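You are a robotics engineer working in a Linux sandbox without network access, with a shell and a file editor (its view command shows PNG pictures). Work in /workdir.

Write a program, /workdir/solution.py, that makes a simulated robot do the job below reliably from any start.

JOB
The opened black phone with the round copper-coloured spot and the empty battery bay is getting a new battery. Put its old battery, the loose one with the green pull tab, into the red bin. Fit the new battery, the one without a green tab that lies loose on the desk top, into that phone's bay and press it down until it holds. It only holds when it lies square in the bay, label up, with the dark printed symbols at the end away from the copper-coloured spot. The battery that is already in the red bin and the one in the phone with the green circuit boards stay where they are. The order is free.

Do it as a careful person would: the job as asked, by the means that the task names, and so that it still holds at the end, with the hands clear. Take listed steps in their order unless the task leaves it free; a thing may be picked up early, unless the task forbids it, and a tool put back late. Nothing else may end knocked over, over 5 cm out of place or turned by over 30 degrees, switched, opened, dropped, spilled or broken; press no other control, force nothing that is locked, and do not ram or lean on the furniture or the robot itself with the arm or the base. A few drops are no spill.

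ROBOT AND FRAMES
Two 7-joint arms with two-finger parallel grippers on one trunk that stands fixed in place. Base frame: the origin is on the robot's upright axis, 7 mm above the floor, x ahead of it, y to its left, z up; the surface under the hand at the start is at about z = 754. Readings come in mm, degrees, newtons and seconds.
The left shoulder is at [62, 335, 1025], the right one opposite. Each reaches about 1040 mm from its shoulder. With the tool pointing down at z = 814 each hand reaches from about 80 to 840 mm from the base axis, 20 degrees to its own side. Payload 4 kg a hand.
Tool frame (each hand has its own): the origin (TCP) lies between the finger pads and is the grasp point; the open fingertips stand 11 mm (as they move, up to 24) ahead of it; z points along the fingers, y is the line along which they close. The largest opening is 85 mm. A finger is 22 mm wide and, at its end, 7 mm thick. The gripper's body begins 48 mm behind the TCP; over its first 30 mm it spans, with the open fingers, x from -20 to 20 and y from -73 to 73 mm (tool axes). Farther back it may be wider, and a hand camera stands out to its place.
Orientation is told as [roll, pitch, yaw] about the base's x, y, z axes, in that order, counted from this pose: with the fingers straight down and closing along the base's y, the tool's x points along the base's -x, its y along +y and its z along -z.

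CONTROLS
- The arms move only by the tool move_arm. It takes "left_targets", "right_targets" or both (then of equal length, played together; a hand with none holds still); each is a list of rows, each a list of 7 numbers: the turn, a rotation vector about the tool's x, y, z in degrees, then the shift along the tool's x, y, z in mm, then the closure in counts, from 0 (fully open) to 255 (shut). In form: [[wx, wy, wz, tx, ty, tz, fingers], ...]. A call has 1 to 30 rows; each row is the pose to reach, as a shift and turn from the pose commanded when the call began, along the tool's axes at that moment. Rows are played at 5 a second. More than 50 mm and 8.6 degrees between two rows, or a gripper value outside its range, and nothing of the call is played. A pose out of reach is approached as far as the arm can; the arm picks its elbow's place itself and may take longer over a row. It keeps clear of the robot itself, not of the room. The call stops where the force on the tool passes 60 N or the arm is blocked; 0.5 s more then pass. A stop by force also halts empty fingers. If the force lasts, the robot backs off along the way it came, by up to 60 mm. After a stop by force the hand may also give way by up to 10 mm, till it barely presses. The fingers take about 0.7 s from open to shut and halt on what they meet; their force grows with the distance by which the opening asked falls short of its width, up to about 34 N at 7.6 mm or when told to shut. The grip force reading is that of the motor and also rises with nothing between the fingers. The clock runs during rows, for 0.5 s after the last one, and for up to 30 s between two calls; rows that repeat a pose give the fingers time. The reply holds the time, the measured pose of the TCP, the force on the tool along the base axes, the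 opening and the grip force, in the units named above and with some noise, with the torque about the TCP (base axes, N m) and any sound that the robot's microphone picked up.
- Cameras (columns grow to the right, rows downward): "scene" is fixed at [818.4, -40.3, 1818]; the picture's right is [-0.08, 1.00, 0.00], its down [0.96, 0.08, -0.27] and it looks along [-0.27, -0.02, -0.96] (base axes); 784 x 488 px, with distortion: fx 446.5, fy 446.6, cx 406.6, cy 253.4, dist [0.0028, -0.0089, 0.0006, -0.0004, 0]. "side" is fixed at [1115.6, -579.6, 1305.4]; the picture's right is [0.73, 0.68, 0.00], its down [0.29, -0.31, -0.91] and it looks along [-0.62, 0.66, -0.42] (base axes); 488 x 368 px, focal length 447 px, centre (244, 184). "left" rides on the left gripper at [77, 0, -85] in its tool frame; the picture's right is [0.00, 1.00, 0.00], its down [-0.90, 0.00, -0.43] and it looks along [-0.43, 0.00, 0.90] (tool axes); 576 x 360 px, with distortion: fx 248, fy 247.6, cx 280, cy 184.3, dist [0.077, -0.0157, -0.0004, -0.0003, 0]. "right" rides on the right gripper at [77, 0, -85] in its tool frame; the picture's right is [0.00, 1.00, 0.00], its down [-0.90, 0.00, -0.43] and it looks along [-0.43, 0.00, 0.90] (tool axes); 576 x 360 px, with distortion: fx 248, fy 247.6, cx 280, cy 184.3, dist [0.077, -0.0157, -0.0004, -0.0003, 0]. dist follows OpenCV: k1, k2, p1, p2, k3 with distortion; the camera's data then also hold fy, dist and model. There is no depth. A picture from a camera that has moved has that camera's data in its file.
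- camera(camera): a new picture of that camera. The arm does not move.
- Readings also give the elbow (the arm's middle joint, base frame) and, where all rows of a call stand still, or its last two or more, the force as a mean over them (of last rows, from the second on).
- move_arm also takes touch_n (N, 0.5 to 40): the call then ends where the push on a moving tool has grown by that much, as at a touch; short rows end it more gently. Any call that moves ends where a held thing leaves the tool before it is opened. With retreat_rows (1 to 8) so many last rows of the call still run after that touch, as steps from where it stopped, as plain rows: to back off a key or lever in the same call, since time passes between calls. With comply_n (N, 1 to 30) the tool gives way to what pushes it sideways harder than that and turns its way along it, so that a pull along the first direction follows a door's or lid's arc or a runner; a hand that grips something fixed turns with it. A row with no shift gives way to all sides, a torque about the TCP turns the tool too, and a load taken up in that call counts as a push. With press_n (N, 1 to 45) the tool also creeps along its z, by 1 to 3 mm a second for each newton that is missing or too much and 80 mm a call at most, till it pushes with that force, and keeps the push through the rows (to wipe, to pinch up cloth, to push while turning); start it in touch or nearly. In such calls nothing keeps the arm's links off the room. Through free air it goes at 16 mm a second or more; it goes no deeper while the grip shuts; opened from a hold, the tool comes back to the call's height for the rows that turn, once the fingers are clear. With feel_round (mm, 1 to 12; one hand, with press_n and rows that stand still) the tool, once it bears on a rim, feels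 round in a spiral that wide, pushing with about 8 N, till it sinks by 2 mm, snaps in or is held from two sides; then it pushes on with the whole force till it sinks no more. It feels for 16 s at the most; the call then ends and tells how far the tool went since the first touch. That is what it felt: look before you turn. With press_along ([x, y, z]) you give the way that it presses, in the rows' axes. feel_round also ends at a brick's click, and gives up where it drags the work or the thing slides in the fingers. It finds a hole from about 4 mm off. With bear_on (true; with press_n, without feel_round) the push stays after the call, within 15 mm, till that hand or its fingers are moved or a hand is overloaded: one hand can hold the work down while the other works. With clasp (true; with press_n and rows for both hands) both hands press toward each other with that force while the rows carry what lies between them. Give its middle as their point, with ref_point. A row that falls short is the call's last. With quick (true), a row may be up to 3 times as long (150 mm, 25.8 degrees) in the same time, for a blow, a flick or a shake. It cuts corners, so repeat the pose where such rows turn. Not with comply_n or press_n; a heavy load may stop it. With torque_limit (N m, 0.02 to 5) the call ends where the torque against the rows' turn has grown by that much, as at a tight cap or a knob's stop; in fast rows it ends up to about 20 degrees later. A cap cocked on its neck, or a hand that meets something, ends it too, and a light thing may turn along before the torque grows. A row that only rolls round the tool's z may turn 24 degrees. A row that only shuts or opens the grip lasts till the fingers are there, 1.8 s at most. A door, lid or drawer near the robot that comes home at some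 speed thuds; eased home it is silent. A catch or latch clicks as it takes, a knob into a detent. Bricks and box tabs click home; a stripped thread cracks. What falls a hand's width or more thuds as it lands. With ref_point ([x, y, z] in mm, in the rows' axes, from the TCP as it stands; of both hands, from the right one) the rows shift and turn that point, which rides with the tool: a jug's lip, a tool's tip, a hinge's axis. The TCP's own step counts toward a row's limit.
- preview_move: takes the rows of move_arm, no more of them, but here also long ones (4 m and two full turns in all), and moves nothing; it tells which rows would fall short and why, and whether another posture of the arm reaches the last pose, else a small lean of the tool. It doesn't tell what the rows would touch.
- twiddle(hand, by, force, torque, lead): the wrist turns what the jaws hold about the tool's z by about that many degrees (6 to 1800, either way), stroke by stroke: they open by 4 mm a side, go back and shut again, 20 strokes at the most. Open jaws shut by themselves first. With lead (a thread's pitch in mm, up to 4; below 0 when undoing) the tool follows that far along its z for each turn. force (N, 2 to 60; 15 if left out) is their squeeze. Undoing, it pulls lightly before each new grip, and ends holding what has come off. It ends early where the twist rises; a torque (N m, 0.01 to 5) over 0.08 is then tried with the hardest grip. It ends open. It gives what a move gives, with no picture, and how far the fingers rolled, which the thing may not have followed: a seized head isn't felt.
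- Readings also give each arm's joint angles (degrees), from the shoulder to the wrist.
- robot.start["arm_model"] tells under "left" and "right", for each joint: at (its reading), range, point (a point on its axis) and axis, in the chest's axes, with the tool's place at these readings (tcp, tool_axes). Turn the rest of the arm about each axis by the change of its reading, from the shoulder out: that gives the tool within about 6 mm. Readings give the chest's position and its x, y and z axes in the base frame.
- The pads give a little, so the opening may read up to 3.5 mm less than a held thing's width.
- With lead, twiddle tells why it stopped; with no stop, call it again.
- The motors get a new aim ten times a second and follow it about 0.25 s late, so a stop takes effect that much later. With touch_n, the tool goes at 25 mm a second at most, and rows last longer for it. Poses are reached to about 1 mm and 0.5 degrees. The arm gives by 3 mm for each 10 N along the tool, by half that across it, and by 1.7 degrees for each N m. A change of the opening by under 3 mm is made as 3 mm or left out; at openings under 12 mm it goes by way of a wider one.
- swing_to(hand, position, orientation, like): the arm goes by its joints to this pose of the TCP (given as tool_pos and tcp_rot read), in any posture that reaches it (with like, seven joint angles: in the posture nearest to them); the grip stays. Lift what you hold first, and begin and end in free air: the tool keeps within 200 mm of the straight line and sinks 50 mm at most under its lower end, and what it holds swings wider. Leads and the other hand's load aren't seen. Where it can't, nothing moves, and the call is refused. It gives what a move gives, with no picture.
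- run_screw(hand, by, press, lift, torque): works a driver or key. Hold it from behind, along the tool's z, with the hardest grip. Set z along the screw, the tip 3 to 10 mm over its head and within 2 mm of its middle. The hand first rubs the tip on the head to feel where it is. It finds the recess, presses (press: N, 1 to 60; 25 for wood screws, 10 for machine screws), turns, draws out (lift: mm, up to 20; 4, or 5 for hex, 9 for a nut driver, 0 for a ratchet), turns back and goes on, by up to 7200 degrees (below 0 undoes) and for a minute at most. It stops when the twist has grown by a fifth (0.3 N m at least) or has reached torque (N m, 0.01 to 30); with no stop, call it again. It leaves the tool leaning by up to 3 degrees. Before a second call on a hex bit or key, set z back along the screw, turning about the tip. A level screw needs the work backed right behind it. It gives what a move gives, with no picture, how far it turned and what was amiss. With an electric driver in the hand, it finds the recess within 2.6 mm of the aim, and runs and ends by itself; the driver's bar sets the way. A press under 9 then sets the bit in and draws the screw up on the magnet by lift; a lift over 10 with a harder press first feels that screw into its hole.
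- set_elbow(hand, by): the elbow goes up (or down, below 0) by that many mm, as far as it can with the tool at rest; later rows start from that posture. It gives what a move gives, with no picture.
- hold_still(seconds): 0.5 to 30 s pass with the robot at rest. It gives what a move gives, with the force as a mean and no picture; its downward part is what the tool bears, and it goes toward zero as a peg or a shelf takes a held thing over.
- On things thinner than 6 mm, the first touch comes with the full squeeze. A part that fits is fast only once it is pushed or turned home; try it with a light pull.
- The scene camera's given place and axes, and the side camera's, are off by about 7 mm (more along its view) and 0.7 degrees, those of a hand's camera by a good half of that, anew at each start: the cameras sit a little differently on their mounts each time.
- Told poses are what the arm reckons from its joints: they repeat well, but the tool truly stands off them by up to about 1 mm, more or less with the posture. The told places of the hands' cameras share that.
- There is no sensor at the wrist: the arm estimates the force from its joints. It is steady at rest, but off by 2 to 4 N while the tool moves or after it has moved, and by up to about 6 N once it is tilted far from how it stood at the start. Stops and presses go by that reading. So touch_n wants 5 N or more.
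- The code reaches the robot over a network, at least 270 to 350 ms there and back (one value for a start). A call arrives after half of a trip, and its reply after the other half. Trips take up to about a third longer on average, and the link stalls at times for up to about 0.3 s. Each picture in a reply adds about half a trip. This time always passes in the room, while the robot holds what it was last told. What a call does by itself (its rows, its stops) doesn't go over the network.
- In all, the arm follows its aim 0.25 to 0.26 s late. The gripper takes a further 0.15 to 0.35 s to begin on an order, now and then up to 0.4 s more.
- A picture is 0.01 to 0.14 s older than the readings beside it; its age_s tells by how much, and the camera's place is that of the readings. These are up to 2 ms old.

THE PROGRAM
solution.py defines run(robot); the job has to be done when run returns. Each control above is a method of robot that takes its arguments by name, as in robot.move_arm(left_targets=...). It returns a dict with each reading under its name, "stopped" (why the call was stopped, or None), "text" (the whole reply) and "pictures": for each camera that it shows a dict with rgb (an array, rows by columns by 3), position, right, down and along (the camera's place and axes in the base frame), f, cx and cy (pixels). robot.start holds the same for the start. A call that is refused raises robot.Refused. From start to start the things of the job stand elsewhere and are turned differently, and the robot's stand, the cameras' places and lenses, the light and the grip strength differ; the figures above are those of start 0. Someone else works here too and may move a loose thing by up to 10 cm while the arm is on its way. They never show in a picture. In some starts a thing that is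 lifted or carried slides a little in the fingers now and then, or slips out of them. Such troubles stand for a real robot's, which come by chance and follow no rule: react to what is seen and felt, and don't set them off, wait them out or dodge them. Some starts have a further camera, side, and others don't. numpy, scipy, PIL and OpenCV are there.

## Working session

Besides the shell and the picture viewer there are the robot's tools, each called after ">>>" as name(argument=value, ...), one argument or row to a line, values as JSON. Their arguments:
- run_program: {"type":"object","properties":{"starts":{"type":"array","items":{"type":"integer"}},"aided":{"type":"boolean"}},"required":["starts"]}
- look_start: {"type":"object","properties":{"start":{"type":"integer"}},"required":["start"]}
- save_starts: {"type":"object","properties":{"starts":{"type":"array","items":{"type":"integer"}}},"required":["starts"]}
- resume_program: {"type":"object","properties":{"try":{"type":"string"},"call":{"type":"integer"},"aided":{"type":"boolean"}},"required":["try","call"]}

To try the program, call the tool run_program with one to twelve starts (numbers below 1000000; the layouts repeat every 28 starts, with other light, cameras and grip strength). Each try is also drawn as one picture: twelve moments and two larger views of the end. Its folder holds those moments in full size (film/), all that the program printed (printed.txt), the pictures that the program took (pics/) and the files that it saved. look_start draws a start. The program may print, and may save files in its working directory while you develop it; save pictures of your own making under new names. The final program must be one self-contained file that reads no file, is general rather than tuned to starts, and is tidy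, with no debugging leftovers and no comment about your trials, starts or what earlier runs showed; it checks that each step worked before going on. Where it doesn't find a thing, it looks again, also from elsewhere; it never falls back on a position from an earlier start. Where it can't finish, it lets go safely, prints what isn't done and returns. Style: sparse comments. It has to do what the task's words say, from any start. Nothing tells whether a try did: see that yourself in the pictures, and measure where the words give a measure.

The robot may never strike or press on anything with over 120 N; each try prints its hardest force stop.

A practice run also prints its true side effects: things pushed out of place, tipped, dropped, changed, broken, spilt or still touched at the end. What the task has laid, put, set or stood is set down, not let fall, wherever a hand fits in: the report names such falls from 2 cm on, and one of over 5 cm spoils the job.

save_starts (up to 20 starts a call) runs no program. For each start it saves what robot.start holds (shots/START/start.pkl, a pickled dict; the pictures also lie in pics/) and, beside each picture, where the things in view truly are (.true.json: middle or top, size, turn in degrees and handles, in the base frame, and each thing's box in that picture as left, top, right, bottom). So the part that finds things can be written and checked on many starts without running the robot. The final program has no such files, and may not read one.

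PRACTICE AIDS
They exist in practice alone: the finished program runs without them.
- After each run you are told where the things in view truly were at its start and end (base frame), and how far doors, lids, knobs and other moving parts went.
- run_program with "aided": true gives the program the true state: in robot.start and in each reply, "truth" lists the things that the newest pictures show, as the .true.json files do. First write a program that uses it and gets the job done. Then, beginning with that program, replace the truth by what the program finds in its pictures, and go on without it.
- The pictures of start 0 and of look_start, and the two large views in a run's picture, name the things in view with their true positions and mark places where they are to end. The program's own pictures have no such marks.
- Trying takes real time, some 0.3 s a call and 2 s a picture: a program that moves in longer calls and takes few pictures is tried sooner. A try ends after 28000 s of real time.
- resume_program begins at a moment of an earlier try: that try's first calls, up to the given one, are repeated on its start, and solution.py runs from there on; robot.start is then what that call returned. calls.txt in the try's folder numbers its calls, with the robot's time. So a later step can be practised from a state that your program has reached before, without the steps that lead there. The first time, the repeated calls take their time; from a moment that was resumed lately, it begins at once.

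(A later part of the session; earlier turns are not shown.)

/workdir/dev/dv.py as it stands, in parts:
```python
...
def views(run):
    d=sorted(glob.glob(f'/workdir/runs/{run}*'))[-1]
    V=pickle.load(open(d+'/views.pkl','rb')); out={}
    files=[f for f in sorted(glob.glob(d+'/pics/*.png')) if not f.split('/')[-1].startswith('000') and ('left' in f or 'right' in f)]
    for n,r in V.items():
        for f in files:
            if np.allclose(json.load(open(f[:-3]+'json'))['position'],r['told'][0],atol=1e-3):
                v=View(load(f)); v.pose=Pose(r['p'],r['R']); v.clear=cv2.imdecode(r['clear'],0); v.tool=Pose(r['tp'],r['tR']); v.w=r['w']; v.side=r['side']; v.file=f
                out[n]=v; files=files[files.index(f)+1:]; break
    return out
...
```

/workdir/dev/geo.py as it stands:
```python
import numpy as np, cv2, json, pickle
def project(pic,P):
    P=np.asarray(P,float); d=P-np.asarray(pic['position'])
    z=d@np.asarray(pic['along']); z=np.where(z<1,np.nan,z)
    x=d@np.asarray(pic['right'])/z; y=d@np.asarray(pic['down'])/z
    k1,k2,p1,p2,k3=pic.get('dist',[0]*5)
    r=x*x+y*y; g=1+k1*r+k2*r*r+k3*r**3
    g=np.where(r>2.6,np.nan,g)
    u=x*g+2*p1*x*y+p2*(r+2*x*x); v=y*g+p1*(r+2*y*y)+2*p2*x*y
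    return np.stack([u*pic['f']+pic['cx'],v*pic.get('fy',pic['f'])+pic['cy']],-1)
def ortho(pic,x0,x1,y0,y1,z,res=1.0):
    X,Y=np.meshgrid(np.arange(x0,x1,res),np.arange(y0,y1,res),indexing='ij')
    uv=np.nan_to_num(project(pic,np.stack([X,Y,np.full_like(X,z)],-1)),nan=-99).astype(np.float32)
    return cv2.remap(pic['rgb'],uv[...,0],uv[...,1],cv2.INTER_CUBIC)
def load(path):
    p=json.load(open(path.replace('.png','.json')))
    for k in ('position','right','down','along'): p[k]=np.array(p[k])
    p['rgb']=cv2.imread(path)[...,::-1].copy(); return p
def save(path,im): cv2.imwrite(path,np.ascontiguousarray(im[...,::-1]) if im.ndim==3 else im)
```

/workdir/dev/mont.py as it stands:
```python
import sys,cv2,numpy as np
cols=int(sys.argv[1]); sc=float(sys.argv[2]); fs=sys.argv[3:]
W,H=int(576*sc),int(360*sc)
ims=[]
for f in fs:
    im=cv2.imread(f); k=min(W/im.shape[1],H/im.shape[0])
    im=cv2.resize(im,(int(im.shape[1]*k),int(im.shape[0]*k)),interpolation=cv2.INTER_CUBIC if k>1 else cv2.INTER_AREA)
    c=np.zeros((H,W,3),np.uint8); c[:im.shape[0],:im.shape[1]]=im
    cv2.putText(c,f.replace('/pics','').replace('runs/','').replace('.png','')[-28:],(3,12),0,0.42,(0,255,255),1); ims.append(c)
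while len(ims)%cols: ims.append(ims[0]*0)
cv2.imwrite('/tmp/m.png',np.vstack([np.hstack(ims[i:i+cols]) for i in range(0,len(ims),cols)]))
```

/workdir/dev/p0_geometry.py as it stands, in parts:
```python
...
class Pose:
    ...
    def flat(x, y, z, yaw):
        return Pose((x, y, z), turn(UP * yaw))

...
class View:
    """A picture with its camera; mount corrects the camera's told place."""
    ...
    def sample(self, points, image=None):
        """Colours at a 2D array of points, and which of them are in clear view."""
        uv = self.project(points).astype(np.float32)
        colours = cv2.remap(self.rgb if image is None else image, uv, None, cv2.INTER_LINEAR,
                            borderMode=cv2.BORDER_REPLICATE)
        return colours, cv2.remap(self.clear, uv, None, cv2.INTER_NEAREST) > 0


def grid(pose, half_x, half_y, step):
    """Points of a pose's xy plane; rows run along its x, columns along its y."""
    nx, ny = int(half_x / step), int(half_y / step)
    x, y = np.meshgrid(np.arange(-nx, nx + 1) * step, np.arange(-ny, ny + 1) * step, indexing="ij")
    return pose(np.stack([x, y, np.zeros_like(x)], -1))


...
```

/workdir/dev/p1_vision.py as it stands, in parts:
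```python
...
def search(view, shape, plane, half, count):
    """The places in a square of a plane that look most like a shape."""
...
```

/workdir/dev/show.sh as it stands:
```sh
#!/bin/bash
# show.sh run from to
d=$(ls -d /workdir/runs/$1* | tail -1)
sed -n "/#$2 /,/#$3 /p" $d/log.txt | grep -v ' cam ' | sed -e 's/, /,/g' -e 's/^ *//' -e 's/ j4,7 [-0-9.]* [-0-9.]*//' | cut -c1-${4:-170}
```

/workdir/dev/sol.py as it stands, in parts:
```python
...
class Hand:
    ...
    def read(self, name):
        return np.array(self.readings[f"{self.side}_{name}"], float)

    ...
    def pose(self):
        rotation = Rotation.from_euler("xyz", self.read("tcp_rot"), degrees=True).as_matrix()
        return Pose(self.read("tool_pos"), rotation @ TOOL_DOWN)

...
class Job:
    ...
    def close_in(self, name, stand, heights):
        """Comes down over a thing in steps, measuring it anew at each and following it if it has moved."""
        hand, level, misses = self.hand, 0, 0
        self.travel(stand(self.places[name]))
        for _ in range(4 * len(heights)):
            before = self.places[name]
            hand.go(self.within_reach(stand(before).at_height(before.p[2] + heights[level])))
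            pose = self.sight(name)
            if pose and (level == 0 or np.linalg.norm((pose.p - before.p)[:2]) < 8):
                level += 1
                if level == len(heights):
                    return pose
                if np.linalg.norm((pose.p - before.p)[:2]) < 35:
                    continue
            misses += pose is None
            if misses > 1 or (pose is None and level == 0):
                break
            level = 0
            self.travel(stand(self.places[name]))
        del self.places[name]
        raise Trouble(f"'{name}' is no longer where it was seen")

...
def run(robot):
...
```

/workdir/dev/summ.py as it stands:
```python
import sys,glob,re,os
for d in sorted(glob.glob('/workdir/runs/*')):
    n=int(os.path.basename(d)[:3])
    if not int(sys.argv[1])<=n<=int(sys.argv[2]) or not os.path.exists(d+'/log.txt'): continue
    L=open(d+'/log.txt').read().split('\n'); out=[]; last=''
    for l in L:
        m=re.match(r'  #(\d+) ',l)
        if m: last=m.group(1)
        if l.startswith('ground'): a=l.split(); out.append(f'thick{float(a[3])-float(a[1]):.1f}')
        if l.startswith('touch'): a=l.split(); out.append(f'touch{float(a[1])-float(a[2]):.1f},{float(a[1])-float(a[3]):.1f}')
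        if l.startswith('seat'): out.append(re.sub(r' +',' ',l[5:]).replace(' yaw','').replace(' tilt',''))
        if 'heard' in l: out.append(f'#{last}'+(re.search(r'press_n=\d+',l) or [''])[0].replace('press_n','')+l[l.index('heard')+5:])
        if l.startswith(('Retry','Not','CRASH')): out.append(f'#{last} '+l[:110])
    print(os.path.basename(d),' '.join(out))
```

```bash
cd /workdir; python3 dev/summ.py 11 11 | sed -e 's/Retry: //g' -e 's/is no longer where it was seen/lost/g' -e 's/the //g'; for s in 7 8 9 12 13 14; do echo == $s; grep -B1 -A2 -E 'left the tool' runs/011_start$s/log.txt | grep -v '^--' | sed -e 's/, /,/g' -e 's/^ *//' -e 's/ j4,7 [-0-9.]* [-0-9.]*//' -e 's/(.* hand): the held.*//' | grep -v Retry| cut -c1-140; done
```

```text
011_start10 #20 'old' lost #29 'old' lost #38 'old' lost #41 Not done: old battery is not in bin: 'old' lost thick3.3 <[-0.01 -0.16 0.58] -0.28 0.5> touch1.0,1.6 #103=22: snap <[ 0.28 0.04 -0.66] -0.31 0.3>
011_start11 thick4.3 thick4.5 <[0.07 0.15 0.44] -0.44 0.8> touch-0.1,0.3 #132=22: snap <[ 0.03 0.02 -0.65] -0.54 0.7>
011_start12 thick4.7 #38 old battery has slipped thick4.5 #64: thud stopped in row 6 (left hand): held thing left tool; commanded pose is now measured one #64 old battery has slipped thick1.6 #82 fingers missed old battery #84 Not done: old battery is not in bin: fingers missed old battery thick3.8 <[-0.05 -0.04 0.58] 0.08 0.4> touch0.5,1.0 #147=22: snap <[ 0.09 0.06 -0.58] 0.04 0.3>
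011_start13 thick3.7 #41 row 1 steps farther than a row can; nothing moved thick4.1 thick4.1 <[-0.2 -0.09 0.67] 0.87 0.2> touch0.1,0.8 #161=22: snap <[-0.03 0.06 -0.51] 0.88 0.4>
011_start14 thick3.9 #39: thud stopped in row 7 (left hand): held thing left tool; commanded pose is now measured one #39 old battery has slipped #61 'old' lost #82 'old' lost #85 Not done: old battery is not in bin: 'old' lost thick2.9 #126 new battery has slipped thick1.2 #157 fingers missed new battery thick1.6 #185 fingers missed new battery #186 right hand did not get there (stopped in row 3 (right hand): held thing left tool; comm #186 Not done: new battery is not fitted: fingers missed new battery
011_start7 thick3.6 #34 old battery has slipped thick2.9 #56 old battery has slipped thick3.4 #81: thud stopped in row 25 (left hand): held thing left tool; commanded pose is now measured one #81 old battery has slipped #82 Not done: old battery is not in bin: old battery has slipped thick3.2 #128 new battery has slipped thick6.2 #158 new battery has slipped thick6.3 <[-0.04 0.11 0.82] 1.48 0.1> touch0.9,1.7 #209=12: snap <[ 0.19 0.1 -0.6 ] 1.48 0.2>
011_start8 #20 'old' lost #29 'old' lost #38 'old' lost #41 Not done: old battery is not in bin: 'old' lost thick4.4 #84 new battery has slipped thick8.3 <[0.1 0.49 0.57] 2.19 0.3> touch0.3,0.9 #148=12: snap <[ 0.36 0.06 -0.73] 2.13 0.4>
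011_start9 thick3.7 #38 old battery has slipped #42 old battery is not seen in bin #71 'old' was not found on desk #73 Not done: old battery is not in bin: 'old' was not found on desk thick3.9 <[0.05 0.01 0.61] -0.02 0.3> touch0.3,0.9 #129=22: snap <[ 0.26 0.04 -0.61] 0.02 0.4>
== 7
held [ 0.43  0.56 16.06] [-0.04 -0.18  0.12]
#34 t60.2 l [526.1,153.3,821.1] [0.0,-0.1,1.1] F [0.7,-0.7,-1.8] w 51.6 0.1 stopped in row 7 
#35 t62.8 l [526.1,153.8,947.7] [0.0,-0.1,1.1] F [0.1,-0.9,-1.7] w 51.6 0.0
held [-0.09  0.13 16.34] [-0.47 -0.19  0.16]
#56 t94.1 l [525.6,153.8,821.7] [-0.1,-0.1,1.6] F [0.6,-0.3,-0.7] w 51.6 0.0 stopped in row 7 
TRUE green-tab battery [525.0,154.0,765.0] -88.0 0
held [ 0.03  0.5  16.82] [-0.32 -0.48  0.29]
#81 t136.0 l [797.8,-73.7,941.5] [0.0,27.2,149.2] F [0.7,-1.7,-1.1] w 51.6 0.1 heard: thud stopped in row 25 
TRUE green-tab battery [834.0,-74.0,774.0] 64.0 4
TRUE red battery bin [844.0,-53.0,827.0] -90.0 1
held [-0.05  0.02 15.45] [-0.16 -0.43  0.05]
#128 t221.7 r [402.6,7.5,801.0] [0.0,0.4,61.1] F [0.2,-2.4,0.6] w 51.2 0.0 stopped in row 5 
TRUE new battery [413.0,1.0,772.0] -30.0 5
held [ 0.26  0.59 13.06] [ 3.68 -0.44  0.33]
#158 t273.1 l [414.0,0.6,826.0] [-0.1,0.2,60.8] F [1.4,-1.6,-0.9] w 51.2 0.0 stopped in row 7 
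TRUE new battery [418.0,-1.0,772.0] -30.0 5
== 8
held [-0.69 -0.15 15.3 ] [-0.17 -0.53  0.01]
#84 t154.8 r [385.3,30.4,832.0] [-0.4,0.4,60.5] F [1.4,0.5,1.5] w 51.3 0.1 stopped in row 16 
TRUE new battery [416.0,13.0,779.0] -27.0 0
== 9
held [-0.47  0.63 16.22] [ 0.12 -0.34  0.12]
#38 t68.5 l [702.6,20.3,932.8] [0.1,14.5,118.1] F [0.0,-1.3,-0.7] w 51.3 0.0 stopped in row 18 
TRUE green-tab battery [646.0,10.0,775.0] 82.0 177
== 12
held [-0.98  0.05 15.24] [-0.14 -0.37  0.12]
#38 t67.4 l [548.3,186.1,888.5] [-0.1,-0.1,-3.3] F [-1.6,0.5,0.5] w 51.2 0.1 stopped in row 5 
TRUE green-tab battery [546.0,170.0,764.0] -90.0 2
held [-0.12  0.69 16.35] [ 2.2  -0.5  -0.09]
#64 t106.4 l [591.7,127.5,939.2] [0.0,4.6,26.9] F [-1.9,0.5,0.1] w 51.2 0.0 heard: thud stopped in row 6 
TRUE green-tab battery [588.0,144.0,765.0] -88.0 4
== 13
== 14
held [-0.7   0.09 16.53] [ 0.14 -0.71  0.1 ]
#39 t70.3 l [593.0,121.4,940.7] [0.6,6.4,45.3] F [-1.8,-1.2,0.8] w 51.3 0.0 heard: thud stopped in row 7 
TRUE green-tab battery [485.0,134.0,778.0] 2.0 13
held [-0.44 -0.14 16.56] [-0.09 -0.29  0.11]
#126 t222.7 r [644.0,-89.5,822.4] [-0.2,0.2,88.8] F [1.7,0.0,-0.3] w 51.3 0.0 stopped in row 5 
TRUE new battery [680.0,-103.0,767.0] -1.0 6
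#186 t323.7 r [684.0,-101.8,813.6] [-0.1,0.2,87.2] F [1.2,-0.3,0.1] w 52.0 0.2 stopped in row 3 
TRUE new battery [691.0,-104.0,767.0] -3.0 5
Not done: the new battery is not fitted: the fingers missed the new battery
#187 t326.5 r [683.8,-101.3,945.8] [0.0,0.3,87.2] F [1.3,0.2,0.0] w 52.9 0.0
```

```bash
cd /workdir; for d in runs/009* runs/010* runs/011*; do echo $(basename $d) force $(grep -o 'w 6[12]\.[0-9] [0-9.]*' $d/log.txt | awk '{if($3>m)m=$3}END{print m}') slips $(grep -c 'left the tool' $d/log.txt) held_z $(grep '^held' $d/log.txt | tr -d '[]' | awk '{printf "%.1f ", $4}'); done; grep -A12 '#14 ' runs/011_start8/log.txt | cut -c1-200 | grep -v TRUE; grep -A12 '#14 ' runs/011_start10/log.txt | cut -c1-200 | grep -v TRUE | tail -5
```

```text
009_start0 force slips 0 held_z
010_start1 force 24.7 slips 0 held_z 15.5 16.1 16.3 16.0 16.2 15.6 15.1 15.6 15.2 14.8 15.2 15.2
010_start2 force 42.7 slips 3 held_z 16.0 16.3 16.7 16.7 16.3 16.4
010_start3 force 39.9 slips 0 held_z 16.7 17.0 15.1 16.7 17.1 17.2 15.6 15.8 15.6 14.9 15.2 15.1
010_start4 force 38.8 slips 0 held_z 15.1 15.6 15.6 15.0 15.1 14.9 15.5 15.9 15.5 15.7 15.4 15.5
010_start5 force 28.6 slips 0 held_z 15.3 15.8 13.7 15.3 15.8 16.0 15.7 15.4 15.0 15.1 14.9 14.3 14.2 14.5 14.5
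010_start6 force 29.0 slips 0 held_z 16.6 17.0 17.2 16.2 16.3 16.4 17.0 17.4 17.9 16.3 17.0 17.4 16.7 15.3 15.7 15.7 15.8 15.5 15.3 15.5
011_start10 force 41.6 slips 0 held_z 15.9 15.7 15.8 15.3 15.6 15.6
011_start11 force 40.8 slips 0 held_z 14.8 15.2 15.4 14.9 14.8 15.1 15.9 15.8 15.7 15.3 15.3 15.1 15.3 15.5 15.2
011_start12 force 28.8 slips 2 held_z 15.2 15.2 15.5 16.1 16.4 14.9 15.0 15.2 14.8 14.7 15.0 15.0
011_start13 force 29.6 slips 0 held_z 15.7 15.8 14.4 15.7 15.2 15.8 15.9 15.2 15.8 15.3 15.1 15.1 15.6 16.0 15.5 15.4 15.6 15.9
011_start14 force 25.8 slips 4 held_z 15.8 16.1 16.5 15.9 16.6
011_start7 force 26.6 slips 5 held_z 16.1 16.3 16.4 16.8 16.8 15.6 15.9 15.4 13.1 12.8 12.9 12.9 12.9 12.8 12.7
011_start8 force 28.2 slips 1 held_z 15.2 15.3 10.8 10.8 12.2 12.1 11.9 12.0 11.9 11.9 11.9
011_start9 force 32.5 slips 1 held_z 15.8 16.0 16.2 15.7 15.8 15.1 15.0 15.2 15.3 15.4 15.0
  #14 cam left
  #15 t28.6 l [509.6, 39.4, 950.3] [0.3, 20.1, -179.8] F [1.0, -0.5, -1.3] w 85.1 0.1 j4,7 97.3 -19.8
  #16 cam left
    calibrate (array([0.53, 1.33, 6.29]), array([ 0.18, -0.2 ,  0.22]))
  #17 t30.4 l [509.8, 39.5, 950.3] [0.2, 20.1, -179.8] F [1.0, -0.5, -1.4] w 85.1 0.1 j4,7 97.2 -19.8
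  #18 t36.8 l [490.0, 194.6, 959.8] [0.3, -0.1, -1.0] F [1.5, -0.9, -2.0] w 85.1 0.0 j4,7 94.5 -148.9
  #19 t38.6 l [490.1, 194.6, 918.5] [0.3, -0.1, -1.0] F [1.3, 1.0, -0.2] w 85.1 0.1 j4,7 98.5 -146.7
  #20 cam left
    measure_battery None
    find_batteries [('new', <[502.29 182.33 770.45] yaw -0.42 tilt 0.0>)]
Retry: 'old' is no longer where it was seen
  #21 t41.2 l [490.1, 194.5, 918.6] [0.3, -0.1, -0.6] F [1.5, 1.8, -0.6] w 67.2 0.1 j4,7 98.5 -147.2
  #22 t43.0 l [489.7, 194.4, 944.8] [0.2, -0.1, -0.6] F [1.4, 0.5, -1.7] w 67.2 0.1 j4,7 96.1 -148.8
    measure_battery None
    find_batteries [('new', <[513.01 172.67 767.4 ] yaw 3.85 tilt 0.0>)]
Retry: 'old' is no longer where it was seen
  #21 t41.5 l [501.6, 195.1, 914.3] [0.0, -0.1, 4.0] F [0.9, -0.4, -0.6] w 67.1 0.1 j4,7 94.9 156.0
  #22 t43.4 l [501.9, 194.9, 945.1] [0.0, -0.1, 4.0] F [-1.6, 0.7, -0.7] w 67.1 0.1 j4,7 92.0 156.1
```

```bash
cd /workdir/dev; cat > pic.py <<'E'
# pic.py cols scale run:call ...
import sys,subprocess
from dv import *
fs=[];C={}
for a in sys.argv[3:]:
    if ':' in a:
        r,n=a.split(':'); V=C.setdefault(r,None) or views(r); C[r]=V
        for k in n.split(','): fs.append(V[min(V,key=lambda m:abs(m-int(k)))].file.replace('/workdir/',''))
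    else: fs.append(a)
subprocess.run(['python3','dev/mont.py',*sys.argv[1:3],*fs],cwd='/workdir')
E
python3 pic.py 2 1.1 011_start8:20 011_start10:20 011_start9:42 011_start14:44,61 011_start12:72; cd ..; dev/show.sh 011_start14 40 62 150 | grep -v '^#'
```

```text
TRUE green-tab battery [486.0,136.0,768.0] -1.0 5
measure_battery None
find_batteries [('old',<[485.04 136.18 765.4 ] yaw 87.88 tilt 0.0>)]
measure_battery <[486.67 135.39 772.9 ] yaw 88.89 tilt 0.0>
measure_battery <[486.39 136.02 774.29] yaw 89.21 tilt 0.0>
measure_battery None
find_batteries []
measure_battery <[486.75 135.42 773.95] yaw 89.03 tilt 0.0>
measure_battery <[486.37 136.17 774.52] yaw 89.27 tilt 0.0>
measure_battery None
find_batteries []
Retry: 'old' is no longer where it was seen
```

View /tmp/m.png

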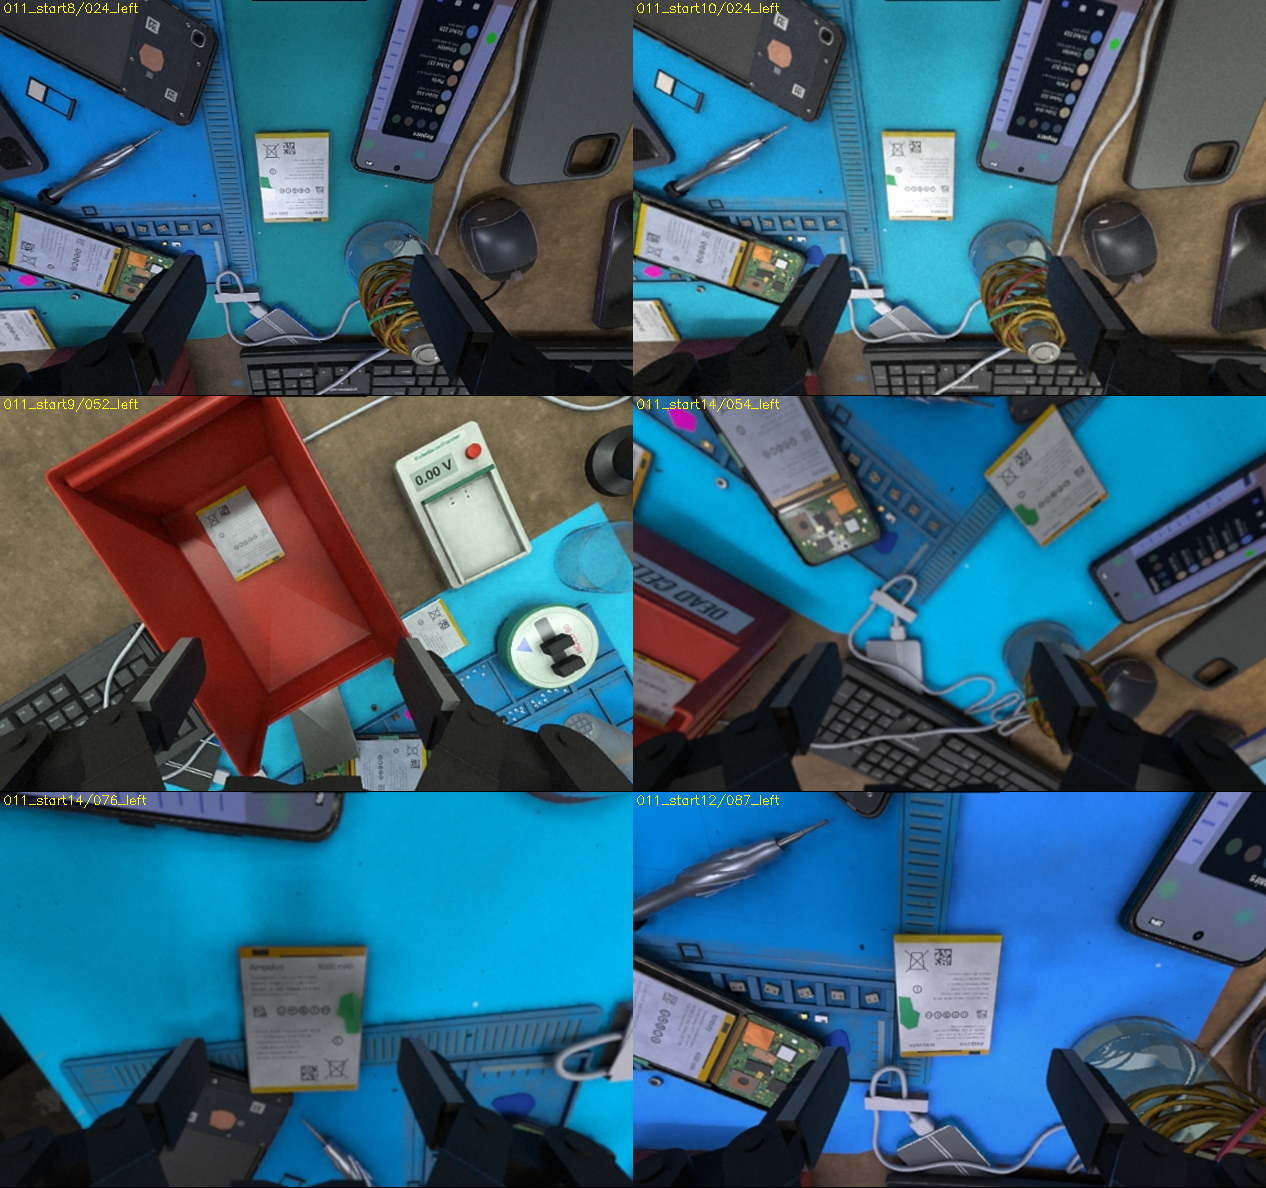

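```bash
cd /workdir/dev; cat > /tmp/t.py <<'E'
from dv import *
V=views('011_start9')
P=Pose.flat(647,10,771,171)
ims=[]
for n,v in V.items():
    if n<40: continue
    rgb,ok=v.sample(grid(P,70,60,0.5))
    if ok[56:-56,58:-58].mean()>0.8:
        im=rgb[...,::-1].copy(); cv2.putText(im,f'{n} d{np.linalg.norm(v.pose.p-P.p):.0f}',(3,14),0,0.5,(0,255,255),1); ims.append(im)
for f in sorted(glob.glob('/workdir/runs/011_start9/pics/*scene.png'))[-1:]:
    ims.insert(0,View(load(f)).sample(grid(P,70,60,0.5))[0][...,::-1])
ims=ims[:10]
while len(ims)%5: ims.append(ims[0]*0)
cv2.imwrite('/tmp/m.png',np.vstack([np.hstack(ims[i:i+5]) for i in range(0,len(ims),5)]))
T={}
for f in glob.glob('/workdir/shots/0/pics/*.true.json'):
    d=json.load(open(f)); d=d if isinstance(d,list) else d.get('things',d)
    for t in d: T[t['name']]=t
print(list(T.values())[0])
for t in T.values():
    c=t.get('centre'); s=t.get('size')
    if c and s and 330<c[0]<800 and -300<c[1]<300: print(t['name'],[int(x) for x in c[:2]],[int(x) for x in s],'top',int(c[2]+s[2]/2-754),end=' | ')
E
python3 -c "exec(open('/tmp/t.py').read())"; ls ../runs/011_start11/film
```

```text
{'name': 'green-tab battery', 'centre': [509.0, 153.0, 756.0], 'size': [62.0, 84.0, 4.0], 'yaw': -87.0, 'tilt': 0, 'foot_top_z': [754.0, 758.0], 'box': [252, 172, 282, 207]}
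green-tab battery [509, 153] [62, 84, 4] top 4 | opened black phone [397, 15] [73, 162, 7] top 9 | needle cap [525, -264] [22, 22, 45] top 139 | spirit bottle cap [584, 244] [22, 22, 12] top 111 | steel tweezers [420, -201] [5, 120, 9] top 11 | grey back shell [434, -103] [77, 166, 8] top 10 | speaker cover [366, -46] [68, 22, 1] top 8 | needle bottle [525, -264] [38, 38, 103] top 105 | cased phone [419, 252] [78, 9, 167] top 87 | flat pry tool [407, -250] [32, 107, 3] top 5 | board cover [422, 63] [68, 48, 1] top 8 | 00_0s.png
01_13s.png
02_37s.png
03_55s.png
04_77s.png
05_98s.png
06_109s.png
07_126s.png
08_152s.png
09_179s.png
10_211s.png
11_238s.png
```

View /tmp/m.png

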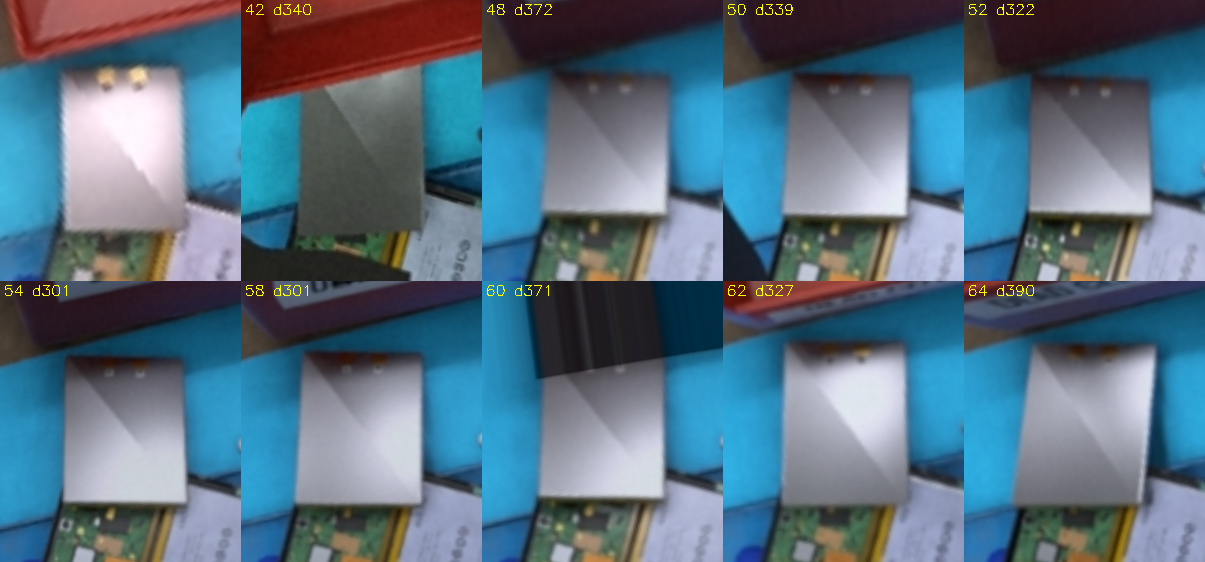

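```bash
cd /workdir; python3 - <<'E'
import cv2,glob,numpy as np
fs=[f'runs/011_start11/film/{n}' for n in ('03_55s.png','04_77s.png','05_98s.png','09_179s.png')]
print(cv2.imread(fs[0]).shape)
E
python3 dev/mont.py 2 1.1 runs/011_start11/film/{03_55s,04_77s,05_98s,09_179s}.png
```

```text
(400, 640, 3)
```

View /tmp/m.png

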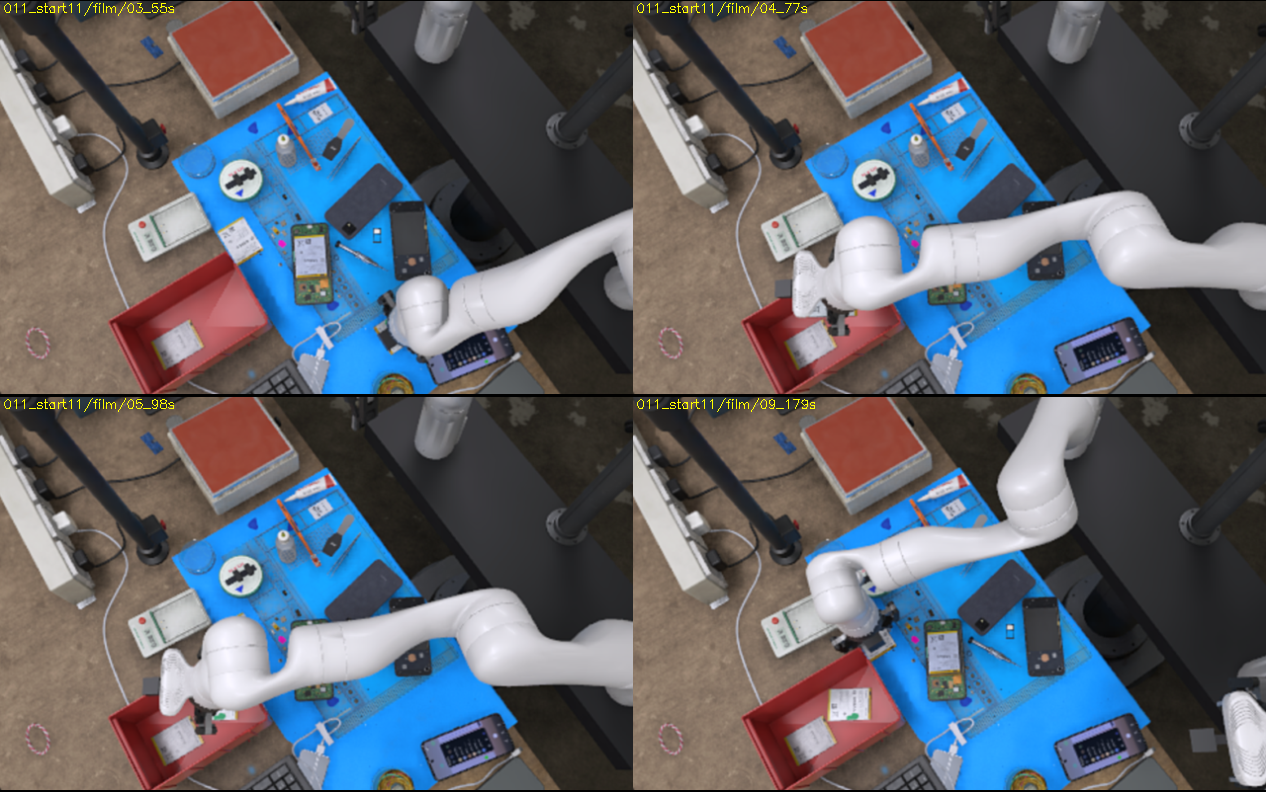

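```bash
cd /workdir/dev; dev_=1; ../dev/show.sh 011_start13 38 42 170 | grep -v TRUE; cat > /tmp/t.py <<'E'
from dv import *
V=views('011_start9')
B=Pose.flat(819,-13,758+126,4)
ims=[]
def side(v,y):
    x,z=np.meshgrid(np.arange(-140,0,0.4),np.arange(10,-136,-0.4))
    im=v.sample(B(np.stack([x,x*0+y,z],-1)))[0][...,::-1].copy()
    for gx in range(-140,0,20): cv2.line(im,(int((gx+140)/0.4),0),(int((gx+140)/0.4),999),(0,255,255) if gx!=-120 else (0,255,0),1)
    for h in (0,66,126): cv2.line(im,(0,int((136-h)/0.4)),(999,int((136-h)/0.4)),(255,255,0),1)
    return im
ims=[side(V[42],72),side(V[42],-72)]
V2=views('010_start2'); B=Pose.flat(*[float(x) for x in __import__('re').search(r'TRUE red battery bin \[(.*?), (.*?),',open('/workdir/runs/010_start2/log.txt').read()).groups()],753+126,1.7)
ims.append(side(V2[69],75))
cv2.imwrite('/tmp/m.png',np.hstack(ims))
S=pickle.load(open('/workdir/shots/0/start.pkl','rb')); print(S['arm_model']['left']['range'])
E
python3 -c "exec(open('/tmp/t.py').read())"
```

```text
#38 t68.6 l [531.5,111.2,940.6] [0.0,-0.1,-6.4] F [-0.9,-0.5,-1.0] w 61.9 28.8
measure_battery <[530.52 110.76 926.17] yaw -6.28 tilt 0.9>
held [ 0.95 -0.54 14.43] [ 0.12  1.01 -0.12]
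#40 t74.0 l [647.0,-13.8,941.6] [0.6,15.4,-105.4] F [1.8,-0.2,-0.7] w 61.9 29.0
measure_battery <[648.39  -9.93 926.41] yaw -105.34 tilt 15.3>
held [-0.08  0.15 15.74] [ 0.18 -0.12 -0.06]
Retry: row 1 steps farther than a row can; nothing moved
#42 t82.0 l [550.3,90.0,956.5] [0.4,2.8,38.5] F [0.3,0.5,1.2] w 61.9 29.4
[[-175.0, 175.0], [-126.0, 126.0], [-175.0, 175.0], [2.0, 145.0], [-175.0, 175.0], [-117.0, 117.0], [-175.0, 175.0]]
```

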